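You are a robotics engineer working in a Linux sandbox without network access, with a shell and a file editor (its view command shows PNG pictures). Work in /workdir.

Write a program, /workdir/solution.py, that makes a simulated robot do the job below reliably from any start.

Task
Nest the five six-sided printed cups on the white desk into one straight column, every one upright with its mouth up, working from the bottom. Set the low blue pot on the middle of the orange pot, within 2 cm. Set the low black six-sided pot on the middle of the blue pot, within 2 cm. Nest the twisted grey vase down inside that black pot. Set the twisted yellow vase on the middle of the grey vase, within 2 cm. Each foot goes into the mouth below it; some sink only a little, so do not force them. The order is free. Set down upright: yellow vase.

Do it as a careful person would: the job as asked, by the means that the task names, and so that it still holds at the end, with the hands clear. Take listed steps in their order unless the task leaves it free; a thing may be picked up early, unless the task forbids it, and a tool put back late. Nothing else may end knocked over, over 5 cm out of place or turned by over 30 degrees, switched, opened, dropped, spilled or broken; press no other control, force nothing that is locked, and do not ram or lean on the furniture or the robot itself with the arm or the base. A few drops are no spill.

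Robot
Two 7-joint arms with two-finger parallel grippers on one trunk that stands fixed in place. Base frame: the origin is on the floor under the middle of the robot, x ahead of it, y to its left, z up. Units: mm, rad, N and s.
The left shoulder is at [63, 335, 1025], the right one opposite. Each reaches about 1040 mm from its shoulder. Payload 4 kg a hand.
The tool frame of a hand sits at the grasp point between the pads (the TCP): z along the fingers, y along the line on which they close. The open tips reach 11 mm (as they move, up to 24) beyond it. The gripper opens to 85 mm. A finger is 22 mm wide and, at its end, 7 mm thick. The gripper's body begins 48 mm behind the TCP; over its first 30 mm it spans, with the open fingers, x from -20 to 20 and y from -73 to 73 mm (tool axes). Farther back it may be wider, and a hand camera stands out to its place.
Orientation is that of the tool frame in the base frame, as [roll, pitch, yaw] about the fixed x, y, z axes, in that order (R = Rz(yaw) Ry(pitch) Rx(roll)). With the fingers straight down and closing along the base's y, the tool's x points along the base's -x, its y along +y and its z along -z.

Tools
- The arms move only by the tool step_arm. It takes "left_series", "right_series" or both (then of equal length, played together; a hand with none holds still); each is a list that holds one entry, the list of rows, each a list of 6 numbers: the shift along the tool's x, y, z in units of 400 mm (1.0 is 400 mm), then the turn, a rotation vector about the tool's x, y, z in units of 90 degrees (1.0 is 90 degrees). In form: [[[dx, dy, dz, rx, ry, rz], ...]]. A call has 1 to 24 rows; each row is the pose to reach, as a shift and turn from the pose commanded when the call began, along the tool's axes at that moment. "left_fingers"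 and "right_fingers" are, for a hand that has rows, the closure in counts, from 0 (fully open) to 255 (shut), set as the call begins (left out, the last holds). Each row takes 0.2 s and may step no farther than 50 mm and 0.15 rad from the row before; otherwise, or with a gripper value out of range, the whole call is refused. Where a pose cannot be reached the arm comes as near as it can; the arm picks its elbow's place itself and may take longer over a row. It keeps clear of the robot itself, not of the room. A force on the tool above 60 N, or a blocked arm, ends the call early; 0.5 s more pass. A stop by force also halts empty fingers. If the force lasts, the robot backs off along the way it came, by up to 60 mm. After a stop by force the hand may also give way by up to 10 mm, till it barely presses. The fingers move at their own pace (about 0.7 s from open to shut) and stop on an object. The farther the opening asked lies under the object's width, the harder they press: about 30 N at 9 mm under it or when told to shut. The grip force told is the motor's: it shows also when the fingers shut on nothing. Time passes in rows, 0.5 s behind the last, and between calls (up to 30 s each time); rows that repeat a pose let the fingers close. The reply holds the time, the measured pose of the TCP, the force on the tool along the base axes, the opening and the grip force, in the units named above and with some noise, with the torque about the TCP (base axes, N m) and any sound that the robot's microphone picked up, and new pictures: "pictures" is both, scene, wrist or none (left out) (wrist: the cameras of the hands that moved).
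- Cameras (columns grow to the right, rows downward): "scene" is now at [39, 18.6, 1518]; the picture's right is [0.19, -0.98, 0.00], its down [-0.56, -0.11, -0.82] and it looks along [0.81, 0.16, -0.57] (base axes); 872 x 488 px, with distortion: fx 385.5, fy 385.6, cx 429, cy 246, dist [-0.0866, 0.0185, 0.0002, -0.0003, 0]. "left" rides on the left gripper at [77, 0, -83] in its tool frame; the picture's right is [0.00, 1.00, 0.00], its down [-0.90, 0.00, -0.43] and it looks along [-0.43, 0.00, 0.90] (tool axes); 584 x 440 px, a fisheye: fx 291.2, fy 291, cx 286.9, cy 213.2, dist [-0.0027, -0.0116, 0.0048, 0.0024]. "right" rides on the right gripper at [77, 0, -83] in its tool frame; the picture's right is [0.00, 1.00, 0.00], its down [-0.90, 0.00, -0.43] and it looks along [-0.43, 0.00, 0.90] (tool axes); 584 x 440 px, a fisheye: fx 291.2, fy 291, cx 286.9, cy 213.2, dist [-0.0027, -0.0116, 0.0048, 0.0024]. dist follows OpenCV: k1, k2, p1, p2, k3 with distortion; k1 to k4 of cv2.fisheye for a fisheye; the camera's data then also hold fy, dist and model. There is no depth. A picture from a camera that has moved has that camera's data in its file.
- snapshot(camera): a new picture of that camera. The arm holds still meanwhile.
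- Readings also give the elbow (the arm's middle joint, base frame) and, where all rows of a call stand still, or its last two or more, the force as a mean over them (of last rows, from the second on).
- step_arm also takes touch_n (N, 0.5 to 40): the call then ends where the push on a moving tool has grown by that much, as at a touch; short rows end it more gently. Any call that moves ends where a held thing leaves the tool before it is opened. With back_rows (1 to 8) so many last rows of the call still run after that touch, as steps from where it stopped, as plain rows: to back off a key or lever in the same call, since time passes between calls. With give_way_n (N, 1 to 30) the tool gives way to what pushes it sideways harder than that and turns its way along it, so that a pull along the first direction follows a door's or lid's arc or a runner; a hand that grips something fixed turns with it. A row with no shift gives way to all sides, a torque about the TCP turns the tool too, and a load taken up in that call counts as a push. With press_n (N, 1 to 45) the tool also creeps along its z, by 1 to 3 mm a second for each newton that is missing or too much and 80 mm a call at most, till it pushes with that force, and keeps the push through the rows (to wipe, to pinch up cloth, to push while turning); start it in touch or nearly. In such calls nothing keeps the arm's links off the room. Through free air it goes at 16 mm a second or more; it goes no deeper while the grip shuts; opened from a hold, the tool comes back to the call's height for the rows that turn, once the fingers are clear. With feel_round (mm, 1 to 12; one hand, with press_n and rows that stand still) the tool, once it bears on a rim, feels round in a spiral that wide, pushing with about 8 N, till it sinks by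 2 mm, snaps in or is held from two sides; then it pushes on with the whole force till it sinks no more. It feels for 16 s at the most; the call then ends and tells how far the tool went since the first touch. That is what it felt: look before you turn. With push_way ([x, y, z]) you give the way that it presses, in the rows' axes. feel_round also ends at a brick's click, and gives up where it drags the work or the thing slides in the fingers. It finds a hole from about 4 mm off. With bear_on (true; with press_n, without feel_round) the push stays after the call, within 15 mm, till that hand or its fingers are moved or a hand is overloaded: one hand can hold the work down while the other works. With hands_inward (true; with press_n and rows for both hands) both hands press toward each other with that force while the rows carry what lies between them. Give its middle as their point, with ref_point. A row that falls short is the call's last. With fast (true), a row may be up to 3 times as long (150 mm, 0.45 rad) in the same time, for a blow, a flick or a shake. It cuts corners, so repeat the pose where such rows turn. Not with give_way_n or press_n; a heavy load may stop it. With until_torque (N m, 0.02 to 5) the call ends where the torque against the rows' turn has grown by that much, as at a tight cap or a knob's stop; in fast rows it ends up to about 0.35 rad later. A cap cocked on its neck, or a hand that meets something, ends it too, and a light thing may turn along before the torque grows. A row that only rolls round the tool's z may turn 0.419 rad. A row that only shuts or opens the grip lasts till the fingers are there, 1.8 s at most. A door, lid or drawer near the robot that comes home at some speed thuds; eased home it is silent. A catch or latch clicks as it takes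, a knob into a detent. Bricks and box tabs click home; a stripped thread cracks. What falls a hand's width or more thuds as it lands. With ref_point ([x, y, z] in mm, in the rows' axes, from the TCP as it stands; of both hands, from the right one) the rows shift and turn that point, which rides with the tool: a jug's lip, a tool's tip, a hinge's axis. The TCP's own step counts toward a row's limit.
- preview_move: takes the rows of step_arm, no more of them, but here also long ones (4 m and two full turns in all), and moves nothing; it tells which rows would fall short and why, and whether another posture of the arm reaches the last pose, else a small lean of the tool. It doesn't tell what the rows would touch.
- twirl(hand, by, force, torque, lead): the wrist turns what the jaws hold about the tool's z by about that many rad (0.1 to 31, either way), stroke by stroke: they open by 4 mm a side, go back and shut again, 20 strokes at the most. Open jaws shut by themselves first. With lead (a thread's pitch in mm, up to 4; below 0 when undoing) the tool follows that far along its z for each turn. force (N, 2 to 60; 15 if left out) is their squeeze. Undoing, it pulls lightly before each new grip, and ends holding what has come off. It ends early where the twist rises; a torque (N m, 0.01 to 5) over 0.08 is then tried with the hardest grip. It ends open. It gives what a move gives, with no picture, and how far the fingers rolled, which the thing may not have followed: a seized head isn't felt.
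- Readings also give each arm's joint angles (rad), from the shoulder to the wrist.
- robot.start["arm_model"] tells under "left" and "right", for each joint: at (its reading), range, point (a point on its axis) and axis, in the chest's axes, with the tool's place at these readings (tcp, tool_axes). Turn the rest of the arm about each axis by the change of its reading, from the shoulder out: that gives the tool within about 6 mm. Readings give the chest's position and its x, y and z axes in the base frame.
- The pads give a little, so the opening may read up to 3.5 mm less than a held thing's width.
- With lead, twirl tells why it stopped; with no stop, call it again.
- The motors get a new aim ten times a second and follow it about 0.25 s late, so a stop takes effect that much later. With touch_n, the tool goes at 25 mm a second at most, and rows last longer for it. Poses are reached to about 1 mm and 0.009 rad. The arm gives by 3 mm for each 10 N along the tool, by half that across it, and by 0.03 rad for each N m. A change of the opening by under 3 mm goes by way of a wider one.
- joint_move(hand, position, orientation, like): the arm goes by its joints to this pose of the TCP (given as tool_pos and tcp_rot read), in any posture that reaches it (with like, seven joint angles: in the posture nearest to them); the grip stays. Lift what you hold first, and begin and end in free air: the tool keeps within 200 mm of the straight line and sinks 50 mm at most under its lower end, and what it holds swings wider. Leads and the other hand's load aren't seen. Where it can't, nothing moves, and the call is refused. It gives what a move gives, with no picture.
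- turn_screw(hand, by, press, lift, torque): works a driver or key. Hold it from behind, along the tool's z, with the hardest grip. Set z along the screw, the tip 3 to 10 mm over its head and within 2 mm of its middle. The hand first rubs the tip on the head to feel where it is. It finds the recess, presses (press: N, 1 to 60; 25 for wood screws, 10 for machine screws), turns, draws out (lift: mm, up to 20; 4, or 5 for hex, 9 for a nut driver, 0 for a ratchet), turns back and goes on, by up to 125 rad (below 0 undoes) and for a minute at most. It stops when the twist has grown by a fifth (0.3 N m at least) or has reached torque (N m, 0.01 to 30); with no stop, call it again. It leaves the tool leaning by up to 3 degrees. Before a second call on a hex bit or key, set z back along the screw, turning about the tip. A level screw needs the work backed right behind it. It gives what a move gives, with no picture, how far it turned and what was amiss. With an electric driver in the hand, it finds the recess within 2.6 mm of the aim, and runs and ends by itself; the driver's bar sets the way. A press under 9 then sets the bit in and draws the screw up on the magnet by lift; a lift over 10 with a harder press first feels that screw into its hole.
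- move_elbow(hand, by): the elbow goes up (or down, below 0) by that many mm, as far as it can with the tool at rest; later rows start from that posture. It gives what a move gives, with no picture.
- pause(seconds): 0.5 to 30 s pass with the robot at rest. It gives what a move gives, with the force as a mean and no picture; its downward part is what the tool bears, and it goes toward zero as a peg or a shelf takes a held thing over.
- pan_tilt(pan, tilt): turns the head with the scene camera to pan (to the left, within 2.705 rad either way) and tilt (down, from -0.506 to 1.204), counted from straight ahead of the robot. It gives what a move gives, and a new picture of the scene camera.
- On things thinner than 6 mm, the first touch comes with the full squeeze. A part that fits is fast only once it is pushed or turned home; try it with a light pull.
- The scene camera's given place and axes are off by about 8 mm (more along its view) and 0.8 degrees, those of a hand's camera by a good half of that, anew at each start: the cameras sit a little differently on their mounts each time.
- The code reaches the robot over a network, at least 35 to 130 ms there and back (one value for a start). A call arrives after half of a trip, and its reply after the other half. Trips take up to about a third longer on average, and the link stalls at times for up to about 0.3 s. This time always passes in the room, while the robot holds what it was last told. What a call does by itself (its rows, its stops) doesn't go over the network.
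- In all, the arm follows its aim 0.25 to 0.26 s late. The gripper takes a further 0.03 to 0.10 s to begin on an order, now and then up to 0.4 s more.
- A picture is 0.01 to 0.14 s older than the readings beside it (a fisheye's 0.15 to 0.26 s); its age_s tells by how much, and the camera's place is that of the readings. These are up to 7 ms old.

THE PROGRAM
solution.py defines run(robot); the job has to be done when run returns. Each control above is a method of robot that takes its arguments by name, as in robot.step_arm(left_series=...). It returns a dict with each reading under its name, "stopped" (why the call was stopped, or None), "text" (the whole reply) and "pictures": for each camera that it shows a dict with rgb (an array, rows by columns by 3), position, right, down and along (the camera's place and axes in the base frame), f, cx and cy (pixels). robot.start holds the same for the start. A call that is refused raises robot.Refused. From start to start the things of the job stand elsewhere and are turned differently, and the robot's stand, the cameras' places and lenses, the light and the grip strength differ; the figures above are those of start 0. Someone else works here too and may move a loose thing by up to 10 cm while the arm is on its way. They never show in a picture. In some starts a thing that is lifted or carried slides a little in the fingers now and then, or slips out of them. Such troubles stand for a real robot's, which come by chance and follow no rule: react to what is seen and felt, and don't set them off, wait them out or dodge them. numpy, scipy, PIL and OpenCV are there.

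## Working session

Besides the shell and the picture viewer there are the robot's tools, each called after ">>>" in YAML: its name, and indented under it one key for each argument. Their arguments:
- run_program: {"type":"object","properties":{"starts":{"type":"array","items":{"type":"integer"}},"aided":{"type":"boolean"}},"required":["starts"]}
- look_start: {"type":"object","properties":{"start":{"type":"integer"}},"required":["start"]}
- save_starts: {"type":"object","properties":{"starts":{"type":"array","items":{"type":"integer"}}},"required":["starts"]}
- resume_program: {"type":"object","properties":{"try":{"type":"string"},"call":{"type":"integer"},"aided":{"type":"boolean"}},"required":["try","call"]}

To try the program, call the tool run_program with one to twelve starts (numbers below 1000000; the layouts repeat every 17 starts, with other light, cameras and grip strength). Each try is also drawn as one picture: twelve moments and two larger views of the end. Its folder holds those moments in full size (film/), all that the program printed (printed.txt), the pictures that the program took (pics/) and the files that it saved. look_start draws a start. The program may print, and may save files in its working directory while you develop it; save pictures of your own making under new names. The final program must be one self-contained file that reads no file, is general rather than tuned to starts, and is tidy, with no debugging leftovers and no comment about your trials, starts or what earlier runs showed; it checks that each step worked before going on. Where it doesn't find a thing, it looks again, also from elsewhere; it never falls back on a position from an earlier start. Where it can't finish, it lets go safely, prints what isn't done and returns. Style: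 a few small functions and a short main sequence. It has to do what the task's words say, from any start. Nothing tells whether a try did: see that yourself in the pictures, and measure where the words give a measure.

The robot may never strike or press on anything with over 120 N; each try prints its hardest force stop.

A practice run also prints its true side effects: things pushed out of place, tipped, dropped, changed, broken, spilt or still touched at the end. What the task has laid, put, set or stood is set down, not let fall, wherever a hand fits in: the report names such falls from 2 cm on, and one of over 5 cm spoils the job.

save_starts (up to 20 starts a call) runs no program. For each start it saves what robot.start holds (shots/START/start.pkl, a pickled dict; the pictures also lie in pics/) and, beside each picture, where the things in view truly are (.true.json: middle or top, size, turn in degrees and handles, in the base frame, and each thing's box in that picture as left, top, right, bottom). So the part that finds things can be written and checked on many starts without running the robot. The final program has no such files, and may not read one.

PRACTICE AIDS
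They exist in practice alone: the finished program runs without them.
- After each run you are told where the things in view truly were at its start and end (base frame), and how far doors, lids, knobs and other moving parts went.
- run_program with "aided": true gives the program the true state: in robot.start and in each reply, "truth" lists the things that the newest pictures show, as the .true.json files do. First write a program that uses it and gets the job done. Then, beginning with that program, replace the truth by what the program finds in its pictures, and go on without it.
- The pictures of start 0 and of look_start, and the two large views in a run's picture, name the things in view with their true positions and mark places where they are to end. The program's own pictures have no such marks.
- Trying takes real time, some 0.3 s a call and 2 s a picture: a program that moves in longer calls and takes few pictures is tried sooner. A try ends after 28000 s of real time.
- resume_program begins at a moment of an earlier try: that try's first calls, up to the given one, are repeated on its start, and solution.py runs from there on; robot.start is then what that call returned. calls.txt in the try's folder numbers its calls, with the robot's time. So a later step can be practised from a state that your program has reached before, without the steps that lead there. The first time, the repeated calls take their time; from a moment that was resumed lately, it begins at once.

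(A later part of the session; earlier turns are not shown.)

```bash
cd /workdir && cat solution.py | sed -n 1,430p
```

```text
"""Nest five printed cups into one column: orange, blue, black, grey, yellow."""
from contextlib import suppress

import cv2
import numpy as np
from scipy.ndimage import maximum_filter1d
from scipy.spatial.transform import Rotation

UP = np.array([0.0, 0.0, 1.0])
DESK = 790.0
RNG = np.random.default_rng(0)


# ---------------------------------------------------------------- poses (4 x 4, mm)

def shift(x, y, z):
    return moved(np.eye(4), [x, y, z, 0, 0, 0])


def turn(axis, angle):
    return moved(np.eye(4), np.r_[0, 0, 0, angle * np.eye(3)['xyz'.index(axis)]])


def moved(pose, steps):
    """The pose shifted and turned about its own origin, along the base axes."""
    steps = np.asarray(steps, float)
    out = np.zeros(steps.shape[:-1] + (4, 4)) + pose
    out[..., :3, :3] = Rotation.from_rotvec(steps[..., 3:]).as_matrix() @ pose[:3, :3]
    out[..., :3, 3] += steps[..., :3]
    return out


def offset(pose, by):
    return moved(pose, np.r_[by, 0, 0, 0])


def carry(poses, points):
    return points @ np.swapaxes(poses[..., :3, :3], -1, -2) + poses[..., None, :3, 3]


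def place(pose):
    return pose[..., :3, 3]


def tilt(pose):
    return np.degrees(np.arccos(np.clip(pose[2, 2], -1, 1)))


# ---------------------------------------------------------------- seeing

SURE = 0.43                                        # the least score at which a cup counts as seen
RESTING = np.array([4, 4, 0, 0, 0, 0.35])          # doubt (mm, rad) about a cup that stands level
LYING = np.array([4, 4, 0, 0.2, 0.2, 0.2])         # ... about one that lies on the desk
LEANING = np.array([5, 5, 6, 0.2, 0.2, 0.2])       # ... about one that rests on something else
LOOSE = np.array([3, 3, 3, 0.08, 0.08, 0.12])      # ... about one that was seen just before


class View:
    """One picture, with the camera's pose and maps of its edges and colours."""

    def __init__(self, picture, pose=None):
        self.lens = picture
        self.pose = camera_pose(picture) if pose is None else pose
        self.rgb = picture['rgb'].astype(np.float32)
        self.maps = {}

    def project(self, points):
        x, y, z = np.moveaxis((points - place(self.pose)) @ self.pose[:3, :3], -1, 0).astype(np.float32)
        k, r = [float(v) for v in self.lens['dist']], np.hypot(x, y) + 1e-6
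        if self.lens['model'] == 'fisheye':
            t = np.arctan2(r, z)
            q = t * t
            bent = t * (1 + q * (k[0] + q * (k[1] + q * (k[2] + q * k[3]))))
        else:
            t = np.minimum(r / np.maximum(z, 1), 3)
            bent = t * (1 + t * t * (k[0] + t * t * k[1]))
        return np.stack([self.lens['cx'] + self.lens['f'] * bent * x / r,
                         self.lens['cy'] + self.lens['fy'] * bent * y / r], -1)

    def edges(self, pixels, blur):
        """Edge strength times (cos, sin) of twice the edge's direction, blurred by so many pixels."""
        if 'edges' not in self.maps:
            self.maps['edges'] = thin_edges(self.rgb)
        sigma = 1.4 ** round(np.log(max(2 * blur, 1.0)) / np.log(1.4))
        if sigma not in self.maps:
            self.maps[sigma] = cv2.GaussianBlur(self.maps['edges'], (0, 0), sigma) * np.float32(2.5 * sigma)
        return sample(self.maps[sigma], 2 * pixels + 0.5)

    def colour(self, pixels, name):
        if name not in self.maps:
            self.maps.update(colour_maps(self.rgb))
        return sample(self.maps[name], pixels)


def camera_pose(picture):
    pose = np.eye(4)
    pose[:3] = np.stack([picture[k] for k in ('right', 'down', 'along', 'position')], 1)
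    return pose


def sample(image, pixels):
    return cv2.remap(image, pixels.astype(np.float32), None, cv2.INTER_LINEAR)


def thin_edges(rgb):
    big = cv2.GaussianBlur(cv2.resize(rgb, None, fx=2, fy=2, interpolation=cv2.INTER_CUBIC), (0, 0), 1.0)
    gx, gy = cv2.Sobel(big, -1, 1, 0, scale=0.25), cv2.Sobel(big, -1, 0, 1, scale=0.25)
    mean = np.full((1, 3), 1 / 3, np.float32)
    size, angle = cv2.cartToPolar(cv2.transform(gx * gx - gy * gy, mean), cv2.transform(2 * gx * gy, mean))
    size = np.sqrt(size)
    across = np.dstack([np.cos(angle / 2), np.sin(angle / 2)])
    grid = np.dstack(np.meshgrid(*(np.arange(n, dtype=np.float32) for n in size.shape[::-1])))
    ridge = (size >= sample(size, grid + across)) & (size > sample(size, grid - across))
    weight = ridge * size ** 2 / (size ** 2 + 16)
    return np.dstack([weight * np.cos(angle), weight * np.sin(angle)])


def colour_maps(rgb):
    """How well each pixel fits each cup's colour, judged against the white of the desk."""
    def within(value, low, high, soft):
        return np.clip(np.minimum(value - low, high - value) / soft + 0.5, 0, 1)

    rgb = cv2.GaussianBlur(rgb, (0, 0), 0.7)
    pixels = rgb[::4, ::4].reshape(-1, 3)
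    level = pixels.min(1)
    white = np.median(pixels[level >= np.percentile(level, 80)], 0)
    hue, saturation, value = cv2.split(cv2.cvtColor(rgb / white, cv2.COLOR_RGB2HSV))
    vivid, plain = within(saturation, 0.35, 2, 0.2), within(saturation * value, -1, 0.13, 0.06)
    return {'orange': vivid * within(hue, 3, 31, 6) * within(value, 0.15, 9, 0.1),
            'yellow': vivid * within(hue, 34, 66, 6) * within(value, 0.12, 9, 0.1),
            'blue': vivid * within(hue, 205, 245, 10) * within(saturation * value, 0.06, 9, 0.04),
            'black': plain * within(value, -1, 0.42, 0.2),
            'grey': plain * within(value, 0.1, 0.8, 0.1),
            'desk': plain * within(value, 0.7, 9, 0.2),
            'rgb': rgb / white}


def edge_match(view, vertices, first, second, weight, blur):
    """For each set of vertices, how well the picture's edges follow the segments between them."""
    pixels = view.project(vertices)
    a, b = pixels[:, first], pixels[:, second]
    scale = view.lens['f'] / np.linalg.norm(vertices[0].mean(0) - place(view.pose))
    seen = view.edges((a + b) / 2, blur * scale)
    dx, dy = np.moveaxis(b - a, -1, 0)
    along = (seen[..., 0] * (dy * dy - dx * dx) - seen[..., 1] * 2 * dx * dy) / (dx * dx + dy * dy + 1e-6)
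    return (np.minimum(along, 1) * weight).sum(-1) / weight.sum(-1)


def refine(match, pose, spread, blur=1.5, rounds=14, count=160):
    """Cross-entropy search for the pose near this one that matches best, ever more sharply."""
    spread = np.maximum(spread, 1e-6)
    mean, cover = np.zeros(6), np.eye(6)
    for width in np.geomspace(blur, min(blur, 0.3), rounds):
        tries = mean + RNG.normal(size=(count, 6)) @ np.linalg.cholesky(cover).T
        scores = match(moved(pose, tries * spread), width) - 0.002 * (tries ** 2).sum(1)
        best = tries[np.argsort(-scores)[:count // 8]]
        cover = 0.3 * cover + 0.7 * (best - mean).T @ (best - mean) / len(best)
        mean = best.mean(0)
    return moved(pose, mean * spread)


class Cup:
    """A tapered cup. Its frame sits in the middle of its mouth, with z pointing out of it."""
    ANGLES = np.arange(48) * np.pi / 24
    FIRST = np.r_[0:204, 205:217]
    SECOND = np.r_[np.roll(np.arange(192).reshape(4, 48), -1, 1).ravel(), 193:205, 206:218]

    def __init__(self, name, height, mouth, foot, sink, lobes=0, twist=0.0):
        self.name, self.height, self.mouth, self.foot = name, height, mouth, foot
        self.sink, self.lobes, self.slope = sink, lobes, (foot - mouth) / height
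        self.outline = np.concatenate([self.ring(mouth, 0), self.ring(mouth - 2.9, 0),
                                       self.ring(foot - 2.6, 3.3 - height, twist), self.ring(foot, -height, twist)])
        self.standing, self.lying = self.tipped(0), self.tipped(np.arctan2(1, -self.slope))
        self.pose, self.first_pose, self.lost = None, None, False

    def tipped(self, angle):
        """The cup tipped by this angle, with its lowest point on the desk."""
        pose = turn('y', angle) @ shift(0, 0, self.height / 2)
        return offset(pose, UP * (DESK - carry(pose, self.outline)[:, 2].min()))

    def ring(self, radius, z, twist=0.0):
        a = self.ANGLES
        if self.lobes:
            radius = radius * (1 + 0.062 * np.cos(self.lobes * a - twist))
        else:
            radius = radius * np.cos(np.pi / 6) / np.cos(a % (np.pi / 3) - np.pi / 6)
        return np.stack(np.broadcast_arrays(radius * np.cos(a), radius * np.sin(a), z), -1)

    def gap(self, points, slack=0):
        """Distance of these points from the cup, taken as so much wider."""
        x, y, z = np.moveaxis(carry(np.linalg.inv(self.pose), points), -1, 0)
        return np.hypot(np.maximum(np.hypot(x, y) - self.mouth - slack, 0),
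                        np.maximum(np.maximum(z, -z - self.height), 0))

    def facing(self, view, poses):
        """The camera's place in the cup's frame, and how each strip of the wall faces it."""
        eye = np.einsum('kij,ki->kj', poses[:, :3, :3], place(view.pose) - place(poses))
        normals = np.c_[np.cos(self.ANGLES), np.sin(self.ANGLES), np.full(48, self.slope)]
        return eye, (eye @ normals.T - self.mouth) / np.linalg.norm(eye, axis=1, keepdims=True)

    def flanks(self, eye):
        """Points down the two sides of the silhouette, and how plainly these show."""
        half = np.arccos(np.clip((self.mouth - self.slope * eye[:, 2:]) / np.hypot(eye[:, :1], eye[:, 1:2]), -1, 1))
        angles = np.arctan2(eye[:, 1:2], eye[:, :1]) + half * [1, -1]
        normals = np.stack([np.cos(angles), np.sin(angles)], -1)
        ends = [ring[(normals @ ring[:, :2].T).argmax(-1)] for ring in (self.outline[:48], self.outline[144:])]
        return np.linspace(*ends, 13, axis=2).reshape(-1, 26, 3), np.sin(half) ** 2

    def edge_match(self, view, poses, blur):
        """Match of the rim's two edges and of what shows of the floor, the foot and the sides."""
        eye, facing = self.facing(view, poses)
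        flanks, plain = self.flanks(eye)
        above, below = eye[:, 2:] > 0, eye[:, 2:] < -self.height
        floor = self.outline[96:144]
        share = (-floor[0, 2] / np.maximum(eye[:, 2] - floor[0, 2], 1))[:, None, None]
        through = np.linalg.norm(floor[:, :2] + share * (eye[:, None, :2] - floor[:, :2]), axis=-1)
        rim, foot = (np.clip(3 * np.abs(eye[:, 2:] - z) / np.linalg.norm(eye, axis=1, keepdims=True), 0.1, 1)
                     for z in (0, -self.height))                 # a ring seen edge-on counts for little
        weight = np.concatenate([rim * (above | (facing > 0)), rim * above.repeat(48, 1),
                                 0.6 * (above & (through < 0.84 * self.mouth)),
                                 0.6 * foot * (below | (facing > 0.1)), plain.repeat(24, 1)], 1) + 1e-6
        vertices = np.concatenate([carry(poses, self.outline), carry(poses, flanks)], 1)
        return edge_match(view, vertices, self.FIRST, self.SECOND, weight, blur)

    def colour_match(self, view, poses):
        """Share of the cup's colour inside its silhouette, lessened by the share just outside."""
        eye, facing = self.facing(view, poses)
        down = np.clip(0.5 + 2.5 * facing * np.sign(eye[:, 2:] + self.height / 2), 0, 1)[:, ::2, None]
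        shares = []
        for grow in (-0.5 * self.foot, -6, 7):
            top = self.ring(self.mouth + grow, 0.6 * grow)
            bottom = self.ring(self.foot + grow, -self.height - 0.6 * grow)
            points = top[::2] + down * (bottom - top)[::2]
            shares.append(view.colour(view.project(carry(poses, points)), self.name).mean(1))
        return (shares[0] + shares[1]) / 2 - 0.5 * shares[2]


def in_batches(match, poses, *more):
    return np.concatenate([[]] + [match(poses[i:i + 2000], *more) for i in range(0, len(poses), 2000)])


def find(cup, poses, spread, *views):
    """The best fit of the cup that starts from one of these poses, and a score that needs both edges and colour."""
    def edges(tries, blur):
        return np.mean([cup.edge_match(view, tries, blur) for view in views], 0)

    def colour(tries):
        return np.mean([cup.colour_match(view, tries) for view in views], 0)

    def both(tries, blur):
        return edges(tries, blur) + 0.4 * colour(tries)

    shares = in_batches(colour, poses)
    poses = poses[shares > max(0.2, min(0.45, 0.6 * shares.max(initial=0)))]
    rough, best = in_batches(both, poses, 3.0), (None, 0.0)
    for _ in range(4):
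        if rough.max(initial=0) <= 0 or best[1] > 0.65:
            break
        start = poses[rough.argmax()]
        rough[(np.linalg.norm(place(poses) - place(start), axis=1) < 20) & (poses[:, :3, 2] @ start[:3, 2] > 0.8)] = 0
        pose = refine(both, start, spread, blur=2.5, rounds=7, count=300)
        pose = refine(edges, pose, np.minimum(spread, [1, 1, 1, 0.03, 0.03, 0.05]), blur=1.0)
        score = float(edges(pose[None], 1.2)[0] * np.clip(0.3 + 1.2 * colour(pose[None])[0], 0, 1))
        best = max(best, (pose, score), key=lambda fit: fit[1])
    return best


def changed(points, views, earlier):
    """Whether most of the cameras show something else at these points than they did earlier."""
    now, then = (np.array([view.colour(view.project(points), 'rgb') for view in group]) for group in (views, earlier))
    return np.median(np.abs(now - then).max(-1), 0) > 0.12


def find_fallen(cup, spots, views):
    """The best fit of the cup at one of these spots, be it standing, lying, upside down or leaning on something."""
    middles = carry(spots, UP[None] * (DESK + 40))
    spots = spots[np.min([view.colour(view.project(middles), cup.name)[:, 0] for view in views], 0) > 0.3]
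    headings = [turn('z', a) for a in Cup.ANGLES[::3]]
    kinds = (([cup.standing], RESTING), ([a @ cup.lying for a in headings], LYING), ([cup.tipped(np.pi)], RESTING),
             ([a @ cup.tipped(tip) for a in headings for tip in (0.4, 0.8, 1.2, 1.8)], LEANING))
    best = None, 0.0
    for ways, spread in kinds:
        pose, score = find(cup, np.concatenate([spots @ way for way in ways]), spread, *views)
        if score > best[1] + 0.03:
            best = pose, score
    return best


def agree(cup, pose, views):
    """The cup as the nearest view shows it about this pose, and how well the best two views agree on it."""
    fits = [find(cup, grid(pose, (20, 20), 4), RESTING, view) for view in views]
    seen = [(np.linalg.norm(place(view.pose) - place(pose)), i) for i, view in enumerate(views) if fits[i][1] > SURE]
    return fits[min(seen)[1]][0] if seen else None, np.mean(sorted(score for _, score in fits)[-2:])


def find_standing(cup, views):
    """Where on the desk the views agree that the cup stands, or None."""
    poses = grid(shift(780, -50, 0) @ cup.standing, (280, 650), 7)
    middles = carry(poses, UP[None] * -cup.height / 2)
    poses = poses[sum(view.colour(view.project(middles), cup.name)[:, 0] > 0.15 for view in views) >= 2]
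    best = None, SURE
    for view in views:
        pose, score = find(cup, poses, RESTING, view)
        if score > SURE:
            best = max(best, agree(cup, pose, views), key=lambda fit: fit[1])
        if best[1] > 0.53:
            break
    return best[0]


def grid(pose, reach, step):
    """Copies of the pose on a level grid around it."""
    x, y = np.meshgrid(np.arange(-reach[0], reach[0] + 1, step), np.arange(-reach[1], reach[1] + 1, step))
    return moved(pose, np.c_[x.ravel(), y.ravel(), np.zeros((x.size, 4))])


def fit_fingers(picture, mount):
    """The hand camera's true place on the tool, from the edges of the open fingers."""
    lines = np.array([[(-11, 42.6, -26), (-11, 42.6, 4)], [(-5, 42.6, 9.8), (5, 42.6, 9.8)],
                      [(7.7, 43, 10.7), (7.7, 49, 10.7)], [(11.2, 43.5, -26), (11.2, 43.5, 4)],
                      [(11.2, 48.7, -26), (11.2, 48.7, 4)], [(11.2, 52, -26), (11.2, 52, -8)],
                      [(11.2, 44, -28.1), (11.2, 48.5, -28.1)]])
    points = np.concatenate([np.linspace(a, b, 9) for a, b in np.concatenate([lines, lines * [1, -1, 1]])])
    first = np.flatnonzero(np.arange(len(points)) % 9 < 8)
    view = View(picture, np.eye(4))

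    def match(tools, blur):
        return edge_match(view, carry(tools, points), first, first + 1, np.ones(len(first)), blur)

    tool = refine(match, np.linalg.inv(mount), [5, 5, 5, 0, 0, 0.008], blur=3, rounds=20, count=600)
    return np.linalg.inv(tool), match(tool[None], 0.5)[0]


# ---------------------------------------------------------------- the arms

POSTURE = np.array([-0.68, 0.1, 0.12, 1.98, -1.06, 1.05, 1.82])    # the joints at rest: elbow up, wrist unwound


class Trouble(Exception):
    """A step did not work."""


def hand(towards, lean):
    """Tool axes with the fingers leaning from straight down towards a heading, camera on top."""
    return turn('z', towards) @ turn('y', -lean) @ turn('x', np.pi)


def heading(tools):
    return np.arctan2(tools[..., 0, 1], -tools[..., 1, 1])


def leaning(tools):
    return np.arctan2(tools[..., 2, 0], -tools[..., 2, 2])


def drawn_back(tool, way):
    """The tool moved off its work, half upwards and half backwards, so that the camera still sees the work."""
    direction = UP - tool[:3, 2]
    return offset(tool, way * direction / np.linalg.norm(direction))


def between(start, end, step):
    """Evenly spaced poses from start to end, within a row's limits."""
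    change = np.r_[place(end) - place(start), Rotation.from_matrix(end[:3, :3] @ start[:3, :3].T).as_rotvec()]
    count = int(max(np.linalg.norm(change[:3]) / step, np.linalg.norm(change[3:]) / min(0.13, 0.025 * step))) + 1
    return list(moved(start, np.outer(np.arange(1, count + 1) / count, change)))


class Arm:
    def __init__(self, robot, side):
        self.robot, self.side, self.sign = robot, side, 1 if side == 'left' else -1
        self.shoulder = np.array(robot.start['arm_model'][side]['point'][1]) + robot.start['chest position']
        self.rest = shift(500, 450 * self.sign, 1100) @ hand(-0.45 * self.sign, 0.9)
        self.read(robot.start)
        self.aim = self.pose
        self.mount = np.linalg.inv(self.pose) @ camera_pose(robot.start['pictures'][side])
        self.mount_score = 0.0
        self.cup = self.hold = None
        self.tried = []

    def read(self, reply):
        self.pose = shift(*reply[self.side + '_tool_pos'])
        self.pose[:3, :3] = Rotation.from_euler('xyz', reply[self.side + '_tcp_rot']).as_matrix()
        self.opening, self.joints = reply[self.side + '_opening'], np.array(reply[self.side + '_joint angles'])

    def play(self, rows, **options):
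        """One call through these tool poses. Tells why it was stopped, if it was."""
        steps = np.linalg.inv(self.aim) @ np.array(rows)
        series = np.c_[place(steps) / 400, Rotation.from_matrix(steps[:, :3, :3]).as_rotvec() / (np.pi / 2)]
        reply = self.robot.step_arm(**{self.side + '_series': [series.tolist()]}, **options)
        self.read(reply)
        miss = place(self.pose) - place(rows[-1])
        if reply['stopped'] or np.linalg.norm(miss) > 4:
            self.aim = self.pose
            return reply['stopped'] or ('it fell short' if np.linalg.norm(miss) > 12 else None)
        self.aim = offset(self.pose, -0.75 * miss)
        return None

    def rows(self, poses, step):
        rows = []
        for pose in poses:
            rows += between(rows[-1] if rows else self.aim, pose, step)
        return rows

    def move(self, *poses, step=40):
        rows = self.rows(poses, step) + [poses[-1]]
        for i in range(0, len(rows), 24):
            stopped = self.play(rows[i:i + 24])
            if stopped:
                raise Trouble(f'the {self.side} arm stopped: {stopped}')

    def feel(self, poses, step, force):
        """Move through these poses until a light touch. Tells whether there was one."""
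        rows = self.rows(poses, step)
        return any(self.play(rows[i:i + 24], touch_n=force) for i in range(0, len(rows), 24))

    def fingers(self, counts):
        self.play([self.aim] * 3, **{self.side + '_fingers': counts})

    def look(self):
        picture = self.robot.snapshot(camera=self.side)['pictures'][self.side]
        if self.mount_score < 0.8 and self.opening > 84:
            mount, score = fit_fingers(picture, self.mount)
            if score > max(self.mount_score, 0.5):
                self.mount, self.mount_score = mount, score
        return View(picture, self.pose @ self.mount)

    def unfold(self):
        """Turn the camera to the far side of the hand, the way that the wrist allows."""
        self.move(shift(420, 330 * self.sign, 1150) @ hand(np.pi + 1.7 * self.sign, 0), self.rest)
```

```bash
cd /workdir && cat solution.py | sed -n 430,860p
```

```text
        self.move(shift(420, 330 * self.sign, 1150) @ hand(np.pi + 1.7 * self.sign, 0), self.rest)

    def unwind(self):
        """At rest, bring wandered joints back to their usual posture, if the robot finds a way."""
        angles = Rotation.from_matrix(self.rest[:3, :3]).as_euler('xyz')
        for _ in range(2):
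            if np.abs(self.joints - POSTURE).max() > 1:
                with suppress(self.robot.Refused):
                    self.read(self.robot.joint_move(hand=self.side, position=place(self.rest).tolist(),
                                                    orientation=angles.tolist(), like=POSTURE.tolist()))
                    self.aim = self.rest

    def balls(self):
        """The hand with what it holds."""
        if self.cup is None:
            return HAND
        return np.r_[HAND, np.c_[carry(self.hold, self.cup.outline[::4]), np.zeros(48)]]

    def parked(self):
        return np.linalg.norm(place(self.aim) - place(self.rest)) < 10

    def stretch(self, tools):
        """The way from the shoulder to the wrist, and its length."""
        way = place(tools) - 309.5 * tools[..., :3, 2] - self.shoulder
        return way, np.linalg.norm(way, axis=-1)

    def effort(self, tools):
        """How awkward these tool poses are; infinite where they are out of reach or were tried too often."""
        out, stretch = place(tools) - self.shoulder, self.stretch(tools)[1]
        swing = np.abs(np.angle(np.exp(1j * heading(tools)) / (out[..., 0] + 1j * out[..., 1])))
        lean, roll = leaning(tools), np.abs(tools[..., 2, 1])
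        cost = swing ** 2 + 2 * (lean - 0.6) ** 2 + 20 * roll ** 2
        cost += np.exp((stretch - 685) / 15) + np.exp((340 - stretch) / 30)
        repeats = sum(np.exp(-(((tools - old)[..., :3, :] / [0.5, 0.5, 0.5, 30]) ** 2).sum((-1, -2)))
                      for old in self.tried)
        within = (stretch < 722) & (swing < 1.9) & (-0.6 < lean) & (lean < 1.35) & (roll < 0.4) & (repeats < 1.6)
        return np.where(within, cost + 4 * repeats, np.inf)


# ---------------------------------------------------------------- planning

# The open hand and the forearm as balls (x, y, z, radius) in the tool frame.
HAND = np.array([(0, 48, 4, 14), (0, -48, 4, 14), (0, 55, -22, 16), (0, -55, -22, 16), (0, 52, -58, 24),
                 (0, -52, -58, 24), (0, 0, -75, 30), (0, 42, -88, 24), (0, -42, -88, 24), (0, 0, -115, 45),
                 (0, 0, -170, 50), (0, 0, -235, 60), (0, 0, -310, 70), (77, 0, -95, 35)], float)
WAYS = np.array([hand(a, lean) for a in np.radians(range(0, 360, 10)) for lean in np.radians(range(-165, 170, 10))])


def room(tools, cups, balls=HAND, slack=0):
    """The least distance of the hand from the desk and from these cups."""
    points = carry(tools, balls[:, :3])
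    gaps = [points[..., 2] - DESK] + [cup.gap(points, slack) for cup in cups]
    return (np.min(gaps, 0) - balls[:, 3]).min(-1)


def burden(arm, tools, cups):
    """The cost of these tool poses, for the arm's posture and for the room around the hand."""
    cost = arm.effort(tools)
    gap = room(tools[np.isfinite(cost)], cups)
    cost[np.isfinite(cost)] += np.where(gap > 2, np.exp((15 - gap) / 6), np.inf)
    return cost


def level(pose):
    """The turn about the cup's axis that makes its y axis level."""
    return turn('z', np.arctan2(pose[2, 1], pose[2, 0]))


def choose_grasp(arms, cup, goals, costs, others, beside_goal):
    """The arm, and its tool's pose on the cup, that best serve to take the cup to one of the goals."""
    grips = level(cup.pose) @ WAYS
    depth = min(10, cup.height - cup.sink[1] - 23)               # the fingertips stay clear of the mouth below
    grips[:, 2, 3] = -depth if tilt(cup.pose) < 45 else np.where(grips[:, 2, 2] < 0, -15, 18 - cup.height)
    grips = grips[room(cup.pose @ grips, [cup], HAND[6:]) > 2]
    best = np.inf, None, None
    for arm in arms:
        start = burden(arm, cup.pose @ grips, others)
        for i in np.flatnonzero(np.isfinite(start)):
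            cost = start[i] + np.min(costs + burden(arm, goals @ grips[i], beside_goal), initial=np.inf)
            if cost < best[0]:
                best = cost, arm, grips[i]
    return best[1:]


def choose_goal(arm, goals, costs, cups):
    """The goal for the held cup that suits the arm best."""
    costs = costs + burden(arm, goals @ np.linalg.inv(arm.hold), cups)
    if not np.isfinite(costs).any():
        raise Trouble(f'the {arm.side} arm finds no place to set the {arm.cup.name} cup down')
    return goals[costs.argmin()]


def seats(cup, base):
    """The cup's poses in the base's mouth, turned the ways in which the foot has the most play."""
    middle = shift(*place(base.pose) + UP * (cup.height - np.mean(cup.sink)))
    yaw = np.arctan2(base.pose[1, 0], base.pose[0, 0])
    return np.array([middle @ turn('z', yaw + a) for a in np.radians(range(15, 360, 30))])


def seated(cup, base):
    x, y, z = place(cup.pose) - place(base.pose)
    return tilt(cup.pose) < 6 and np.hypot(x, y) < 10 and cup.sink[0] - 3 < cup.height - z < cup.sink[1] + 6


# ---------------------------------------------------------------- the job

def make_cups():
    """Bottom to top: height, radius of mouth and foot, and how deep the foot sinks into the cup below."""
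    return [Cup('orange', 54.7, 38, 29.6, (0, 0)), Cup('blue', 54.7, 38, 29.6, (8, 11)),
            Cup('black', 54.7, 38, 29.6, (8, 11)), Cup('grey', 78, 31.9, 23.6, (47, 53), 6),
            Cup('yellow', 106, 31.8, 23.7, (12, 22), 8, -1.17)]


class Job:
    def __init__(self, robot):
        self.robot = robot
        self.arms = [Arm(robot, 'left'), Arm(robot, 'right')]
        self.cups = make_cups()
        self.column = []
        self.views, self.first_views = [], []
        self.vain_hunts = 0

    def others(self, *cups):
        return [cup for cup in self.cups if cup.pose is not None and cup not in cups]

    # -- looking

    def survey(self):
        """With the hands parked, see where the loose cups are and how much of the column stands."""
        scene = self.robot.pan_tilt(pan=0, tilt=0.75)['pictures']['scene']
        self.views = [View(scene)] + [arm.look() for arm in self.arms]
        for cup in self.cups[len(self.column):]:
            if not cup.lost and (cup.pose is None or agree(cup, cup.pose, self.views)[1] < SURE):
                pose = find_standing(cup, self.views)
                cup.pose, cup.lost = (cup.pose, True) if pose is None else (pose, False)
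        if not self.first_views:
            self.first_views = [View(view.lens, view.pose) for view in self.views]
            for cup in self.others():
                cup.first_pose = cup.pose.copy()
        while self.column and not self.stands(self.column[-1]):
            self.column.pop().lost = True
        for cup in self.column:
            cup.pose[:2, 3] = self.column[-1].pose[:2, 3]

    def stands(self, top):
        """Whether the top of the column is still there, by the survey or else by a closer look."""
        if any(find(top, grid(top.pose, (20, 20), 4), RESTING, view)[1] > 0.5 for view in self.views):
            return True
        pose, score = find(top, grid(top.pose, (120, 120), 4), RESTING, *self.close_views(place(top.pose)))
        if score > SURE:
            top.pose = pose
        return score > SURE

    def close_views(self, point):
        """Two pictures of this point by one hand, from a little way off."""
        arm = self.arms[int(point[1] < 0)]
        x, y, _ = point - arm.shoulder
        outward = shift(max(point[0], 660), *point[1:]) @ turn('z', np.arctan2(y, x) + RNG.uniform(-0.3, 0.3))
        views = []
        for aside in (55 * arm.sign, -55 * arm.sign):
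            self.travel(arm, self.lifted(arm, (outward @ shift(-110, aside, 140) @ hand(0, 0.5))[None])[0])
            views.append(arm.look())
        return views

    def searches(self, cup):
        """Fits of a lost cup, look by look: in the column's mouth, where it was last, then all over the desk."""
        last = np.r_[[750, 0] if cup.pose is None else place(cup.pose)[:2], DESK + 40]
        if self.column and np.hypot(*(place(self.column[-1].pose) - last)[:2]) < 90:
            seat = seats(cup, self.column[-1])[0]
            yield find(cup, grid(seat, (30, 30), 5), LEANING, *self.close_views(place(seat)))
        points = [np.array([x, y, DESK + 40]) for x in (680, 860) for y in (280, 20, -240, -500)]
        for point in sorted([last] + points, key=lambda point: np.linalg.norm(point - last)):
            spots = grid(shift(*point[:2], 0), (200, 200), 8)
            spots = spots[self.likely(cup, carry(spots, UP[None] * (DESK + 30))) > 0]
            if len(spots):
                pose, score = find_fallen(cup, spots, self.close_views(point))
                if score and self.likely(cup, carry(pose[None], cup.outline * 0.8))[0] > 0.35:
                    yield pose, score

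    def likely(self, cup, points):
        """For each set of points, the share that lies where the cup first stood or where things have changed."""
        if cup.first_pose is None:
            return np.ones(len(points))
        home = np.linalg.norm((points - place(cup.first_pose))[..., :2], axis=-1) < 60
        return (home | changed(points, self.views, self.first_views)).mean(1)

    def hunt(self, cup):
        for pose, score in self.searches(cup):
            if score > SURE:
                cup.pose, cup.lost = pose, False
                return self.clear_hands()
        self.vain_hunts += 1
        raise Trouble(f'the {cup.name} cup is not to be seen')

    def spot(self, cup, view, reach, spread):
        """Look for the cup around its last place. Tells how far off it was."""
        pose, score = find(cup, grid(cup.pose, (reach, reach), 4), spread, view)
        if score < SURE:
            cup.lost = cup not in self.column
            raise Trouble(f'the {cup.name} cup is not where it was')
        cup.pose, cup.lost, way = pose, False, place(pose) - place(cup.pose)
        return np.linalg.norm(way)

    def see_held(self, arm):
        """Look how the cup sits in the fingers."""
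        if arm.opening < 30:
            raise Trouble(f'the {arm.cup.name} cup has slipped out')
        view = arm.look()
        arm.cup.pose = arm.pose @ arm.hold
        self.spot(arm.cup, view, 8, LOOSE)
        arm.hold = np.linalg.inv(arm.pose) @ arm.cup.pose
        return view

    def desk_share(self, poses, radius):
        """How much of the ground under these poses looks like free desk."""
        ring = radius * np.c_[np.cos(Cup.ANGLES), np.sin(Cup.ANGLES), np.zeros(48)][::4]
        points = place(poses)[:, None] * [1, 1, 0] + UP * DESK + np.r_[ring, 0.5 * ring]
        return np.max([view.colour(view.project(points), 'desk') for view in self.views], 0).mean(1)

    # -- choosing places

    def rests(self, cup, lying=False):
        """Poses for the cup on free desk, and their costs. A lying one must be fit to be stood up next."""
        spots = grid(shift(720, 0, DESK + 30), (160, 520), 40)
        gaps = np.min([np.full(len(spots), 999)] + [other.gap(place(spots)) for other in self.others(cup)], 0)
        costs = 24 - 20 * self.desk_share(spots, 75) - 4 * self.desk_share(spots, 150) + np.exp((110 - gaps) / 15)
        costs += np.linalg.norm(place(spots) - place(cup.pose), axis=1) / 300
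        turns = [turn('z', a) for a in np.radians(range(0, 360, 30))]
        rolls = [cup.lying @ a @ level(cup.pose).T for a in turns] if lying else [cup.standing]
        ways = [a @ roll for a in turns for roll in rolls]
        best = np.argsort(costs)[:25]
        goals = np.array([shift(*spots[i, :2, 3], 0) @ way for i in best for way in ways])
        costs = np.repeat(costs[best], len(ways))
        if lying:
            grasps = np.array([goal @ level(goal) for goal in goals]) @ shift(0, 0, -15) @ hand(np.pi, 1.1)
            costs += np.min([burden(arm, grasps, self.others(cup)) for arm in self.arms], 0)
        return goals, costs

    def lookout(self, arm, base, seat):
        """A tool pose near the base from which the camera sees its mouth past the held cup."""
        cup = arm.cup
        above = offset(seat, UP * (np.mean(cup.sink) + 18)) @ np.linalg.inv(arm.hold)
        swing, away = (a.ravel() for a in np.meshgrid(np.linspace(-0.8, 0.8, 9), np.arange(90, 240, 10)))
        bearing = heading(above) + swing
        tools = moved(above, np.c_[-away * np.cos(bearing), -away * np.sin(bearing), np.zeros((len(away), 4))])
        held, aim = (p - place(tools @ arm.mount) for p in (place(tools @ arm.hold), place(base.pose)))
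        near, far = np.linalg.norm(held, axis=1), np.linalg.norm(aim, axis=1)
        clear = np.arccos((held * aim).sum(1) / near / far) - cup.mouth / near - base.mouth / far
        cost = away / 50 + swing ** 2 + 3 * (1 - self.desk_share(tools, 60)) + 100 * (clear < 0.03)
        cost += 10 * (room(tools, self.others(cup), arm.balls()) < 15) + 10 * np.isinf(arm.effort(tools))
        return tools[cost.argmin()]

    # -- moving

    def lifted(self, arm, tools):
        """These tool poses, raised clear of the cups and drawn within the arm's reach."""
        balls = arm.balls()
        for _ in range(40):
            way, length = arm.stretch(tools)
            tools[:, :2, 3] -= way[:, :2] * np.maximum(1 - 715 / length, 0)[:, None]
            gap = np.minimum(room(tools, self.others(arm.cup), balls, 20), room(tools, self.column, balls, 50))
            tools[gap < 14, 2, 3] += 10
        return tools

    def travel(self, arm, goal):
        """Go there in a straight line, rising over whatever stands in the way. The other arm is parked first."""
        for other in self.arms:
            if other is not arm and not other.parked():
                self.park(other)
        ends = np.array([arm.aim, goal])
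        middle = shift(*place(ends).mean(0)) @ hand(heading(ends).mean(), leaning(ends).mean())
        line = self.lifted(arm, np.array([arm.aim] + arm.rows([middle, goal], 25 if arm.cup else 35)))
        line[:, 2, 3] = maximum_filter1d(line[:, 2, 3], 3)
        arm.move(*line, goal)

    def pick(self, arm, cup, grip):
        """Close in on the cup look by look, grip it, lift it and see how it sits."""
        def check(slack, spread):
            if self.spot(cup, arm.look(), 100 if tilt(cup.pose) < 6 else 16, spread) > slack:
                raise Trouble(f'the {cup.name} cup has moved')

        arm.tried.append(cup.pose @ grip)
        self.travel(arm, self.lifted(arm, drawn_back(cup.pose @ grip, 130)[None])[0])
        check(25, np.maximum(RESTING, LOOSE))
        self.travel(arm, offset(cup.pose @ grip, UP * 58))
        check(10, LOOSE)
        grasp = cup.pose @ grip
        arm.feel([offset(grasp, UP * 50), grasp], 5, 4)
        if np.linalg.norm(place(arm.pose) - place(grasp)) > 8:
            raise Trouble(f'the hand touched something on its way down to the {cup.name} cup')
        check(6, LOOSE)
        arm.fingers(255)
        if not 2 * cup.foot - 5 < arm.opening < 2 * cup.mouth + 5:
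            raise Trouble(f'the fingers did not close on the {cup.name} cup')
        arm.cup, arm.hold = cup, np.linalg.inv(arm.pose) @ cup.pose
        arm.move(offset(arm.aim, UP * 40), step=15)
        self.see_held(arm)

    def bring(self, arm, base):
        """Carry the held cup up to the column, see just where its mouth is, and tell the seat there."""
        way = np.inf
        for _ in range(4):
            seat = choose_goal(arm, seats(arm.cup, base), 0, self.others(arm.cup, *self.column))
            if way < 15:
                return seat
            self.travel(arm, self.lookout(arm, base, seat))
            way = self.spot(base, self.see_held(arm), 120, RESTING)
        raise Trouble(f'the {base.name} cup keeps moving')

    def insert(self, arm, base, seat):
        """Dip the foot's edge into the mouth, draw it to the wall, right the cup, lower it. Tells whether it sits."""
        cup = arm.cup
        forward = turn('z', heading(seat @ np.linalg.inv(arm.hold)))
        spin = forward.T @ offset(seat, -place(seat))

        def tool(ahead, up, lean):
            edge = shift(*place(base.pose)) @ forward @ shift(ahead - cup.foot, 0, up) @ turn('y', -lean)
            return edge @ shift(cup.foot, 0, cup.height) @ spin @ np.linalg.inv(arm.hold)

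        arm.move(tool(7, 14, 0.21), step=25)
        self.see_held(arm)
        dip = [(7, 6, 0.21), (7, -3.5, 0.21), (-2.5, -3.5, 0.21), (-3.5, -3.5, 0), (0, -3.5, 0)]
        arm.feel([tool(*point) for point in dip], 2.5, 4)
        if tilt(arm.pose @ arm.hold) > 4:                        # caught on the rim
            return False
        touched = cup.sink[0] > 20 and arm.feel([tool(0, 2 - cup.sink[0], 0)], 3, 4)
        touched = touched or arm.feel([tool(0, -cup.sink[1] - 4, 0)], 1, 3)
        self.see_held(arm)
        return touched and seated(cup, base)

    def release(self, arm):
        cup, arm.cup = arm.cup, None
        cup.pose = arm.pose @ arm.hold
        arm.fingers(0)
        arm.move(offset(arm.aim, UP * 50), step=15)
        self.spot(cup, arm.look(), 24, LOOSE)

    def set_down(self, arm, goals, costs):
        tool = choose_goal(arm, goals, costs, self.others(arm.cup)) @ np.linalg.inv(arm.hold)
        self.travel(arm, offset(tool, UP * 50))
        arm.feel([offset(tool, UP * -15)], 3, 3)
        self.release(arm)

    def park(self, arm):
        if not arm.parked():
            self.travel(arm, arm.rest)
        arm.unwind()

    def clear_hands(self):
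        """Set down whatever is held, open the fingers and park both arms."""
        for arm in self.arms:
            if arm.cup and np.abs(arm.joints).max() > 3:         # a joint at its end
                self.park(arm)
            if arm.cup and arm.opening > 30:
                self.set_down(arm, *self.rests(arm.cup))
            if arm.cup:
                ahead = arm.pose @ shift(0, 0, 60)
                arm.cup.pose, arm.cup.lost, arm.cup = shift(*ahead[:2, 3], 0) @ arm.cup.standing, True, None
            if arm.opening < 82:
                arm.fingers(0)
            self.park(arm)

    # -- the steps

    def nest(self, cup, base):
        """Put the cup into the top of the column, if one arm can do that. Tells whether it could."""
        arm, grip = choose_grasp(self.arms, cup, seats(cup, base), 0, self.others(cup), self.others(cup, *self.column))
        if arm:
            self.pick(arm, cup, grip)
            if not any(self.insert(arm, base, self.bring(arm, base)) for _ in range(2)):
                raise Trouble(f'the {cup.name} cup does not go into the {base.name} one')
            self.release(arm)
            if not seated(cup, base):
                raise Trouble(f'the {cup.name} cup does not sit straight in the {base.name} one')
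            self.column.append(cup)
        return bool(arm)

    def rearrange(self, cup):
        """Stand the cup on free desk, or failing that lay it so that it can be stood up next."""
        for lying in (False, True):
            goals, costs = self.rests(cup, lying)
            arm, grip = choose_grasp(self.arms, cup, goals, costs, self.others(cup), self.others(cup))
            if arm:
                self.pick(arm, cup, grip)
                return self.set_down(arm, goals, costs)
        cup.lost = True
        raise Trouble(f'the {cup.name} cup is out of reach')

    def advance(self):
        """Take one step with the first cup that is not yet in its place."""
        for cup in self.cups[len(self.column):]:
            if cup.lost:
                self.hunt(cup)
            if seated(cup, self.column[-1]) if self.column else tilt(cup.pose) < 6:
                self.column.append(cup)
            elif self.column and tilt(cup.pose) < 45 and self.nest(cup, self.column[-1]):
                return
            else:
                return self.rearrange(cup)

    def attempt(self, *steps):
        """Take these steps until one fails. Tells whether all of them worked."""
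        try:
            for step in steps:
                step()
        except (Trouble, self.robot.Refused) as trouble:
            print(trouble)
            return False
        return True


def run(robot):
    job = Job(robot)
    job.attempt(*(arm.unfold for arm in job.arms))
    for _ in range(25):
        if job.attempt(job.clear_hands, job.survey):
            if job.column == job.cups or job.vain_hunts > 1:
                break
            job.attempt(job.advance)
    job.attempt(job.clear_hands)
    for cup in job.cups[len(job.column):]:
        print(f'not done: the {cup.name} cup is not in the column')
```

```bash
cd /workdir && cat dev/st.py; ls runs | tail -30; ls shots | wc -l; cat dev/slips.py
```

```text
exec(open('/workdir/dev/lib.py').read())
S = {}
for f in glob.glob('/workdir/shots/*/start.pkl'): S[int(f.split('/')[-2])] = pickle.load(open(f, 'rb'))
import os
if os.path.exists('/workdir/dev/starts.pkl'): C = pickle.load(open('/workdir/dev/starts.pkl', 'rb'))
else:
    C = {}
    for f in glob.glob('/workdir/runs/0[12]*/log.pkl'):
        s = pickle.load(open(f, 'rb'))['start']; C[int(f.split('start')[1].split('/')[0])] = {k: v for k, v in s.items() if k != 'pictures'}
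    C = {k: v for k, v in C.items() if v['t'] < 1}
    pickle.dump(C, open('/workdir/dev/starts.pkl', 'wb'))
S = {**C, **S}
if __name__ == '__main__':
  for n in sorted(S):
    s = S[n]
    print(n, *[f"{k[0]} {np.round(s[k + '_tool_pos']).astype(int)} {np.round(s[k + '_tcp_rot'], 1)} {np.round(s[k + '_joint angles'], 1)}" for k in ('left', 'right')])
019_start235
020_start241
020_start242
020_start243
020_start244
020_start245
020_start246
021_start251
021_start252
021_start253
021_start254
021_start255
021_start256
022_start301
022_start302
022_start303
022_start304
022_start305
022_start306
022_start307
022_start308
023_start309
023_start310
023_start311
023_start312
023_start313
023_start314
023_start315
023_start316
023_start317
19
exec(open('/workdir/dev/lib.py').read())
for f in sorted(glob.glob('/workdir/runs/' + (sys.argv[1] if len(sys.argv) > 1 else '0[12]') + '*/log.pkl')):
    L = pickle.load(open(f, 'rb'))
    if 'ev' not in L: continue
    log = L['log']
    for i, e in enumerate(log):
        r = e['reply']
        if r.get('stopped') and 'left the tool' in r['stopped']:
            side = 'left' if 'left_series' in e['kw'] else 'right'
            held = [v for v in L['ev'] if v[2] == 'spot' and v[0] <= i and v[3] in ('see_held', 'check')]
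            if not held: continue
            n = held[-1][4]; cup = CUPS[n]
            prev = [x['reply'] for x in log[:i] if side + '_tool_pos' in x['reply']][-1]
            T0, T1 = rpose(prev, side), rpose(r, side)
            rows = np.array(e['kw'][side + '_series'][0]); k = int(r['stopped'].split('row ')[1].split()[0])
            P = carry(T0, rows[:, :3] * 400)
            v = (P[k - 1] - (P[k - 2] if k > 1 else place(T0))) / 0.2
            after = [x['reply']['truth'] for x in log[i:i + 9] if x['call'] == 'pan_tilt' and x['reply'].get('truth')]
            end = ''
            if after:
                c = [t for t in printed(after[0]) if abs(max(t['size']) - max(cup.height, 76)) < 1.5]
                c = min(c, key=lambda t: np.linalg.norm(np.array(t['centre'][:2]) - place(T1)[:2])) if c else None
                if c: end = f"-> {c['centre']} tilt {c['tilt']} d {np.round(np.array(c['centre'][:2]) - place(T1)[:2])}"
            print(f[14:26], i + 1, n, e['fn'][2], f"row {k}/{len(rows)} from {place(T0).round()} at {place(T1).round()} foot {place(T1)[2] + 10 - cup.height - DESK:.0f} v {v.round()} tilt {tilt(held[-1][6]):.0f}", end)
```

>>> save_starts:
  starts: [1001,1002,1003,1004,1005,1006,1007,1008,1009,1010,1011,1012,1013,1014,1015,1016,1017,1018,1019,1020]

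```text
shots/1001: start.pkl, pics/000_scene.true.json, pics/000_right.true.json, pics/000_left.true.json
shots/1002: start.pkl, pics/000_scene.true.json, pics/000_right.true.json, pics/000_left.true.json
shots/1003: start.pkl, pics/000_scene.true.json, pics/000_right.true.json, pics/000_left.true.json
shots/1004: start.pkl, pics/000_scene.true.json, pics/000_right.true.json, pics/000_left.true.json
shots/1005: start.pkl, pics/000_scene.true.json, pics/000_right.true.json, pics/000_left.true.json
shots/1006: start.pkl, pics/000_scene.true.json, pics/000_right.true.json, pics/000_left.true.json
shots/1007: start.pkl, pics/000_scene.true.json, pics/000_right.true.json, pics/000_left.true.json
shots/1008: start.pkl, pics/000_scene.true.json, pics/000_right.true.json, pics/000_left.true.json
shots/1009: start.pkl, pics/000_scene.true.json, pics/000_right.true.json, pics/000_left.true.json
shots/1010: start.pkl, pics/000_scene.true.json, pics/000_right.true.json, pics/000_left.true.json
shots/1011: start.pkl, pics/000_scene.true.json, pics/000_right.true.json, pics/000_left.true.json
shots/1012: start.pkl, pics/000_scene.true.json, pics/000_right.true.json, pics/000_left.true.json
shots/1013: start.pkl, pics/000_scene.true.json, pics/000_right.true.json, pics/000_left.true.json
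shots/1014: start.pkl, pics/000_scene.true.json, pics/000_right.true.json, pics/000_left.true.json
shots/1015: start.pkl, pics/000_scene.true.json, pics/000_right.true.json, pics/000_left.true.json
shots/1016: start.pkl, pics/000_scene.true.json, pics/000_right.true.json, pics/000_left.true.json
shots/1017: start.pkl, pics/000_scene.true.json, pics/000_right.true.json, pics/000_left.true.json
shots/1018: start.pkl, pics/000_scene.true.json, pics/000_right.true.json, pics/000_left.true.json
shots/1019: start.pkl, pics/000_scene.true.json, pics/000_right.true.json, pics/000_left.true.json
shots/1020: start.pkl, pics/000_scene.true.json, pics/000_right.true.json, pics/000_left.true.json
```

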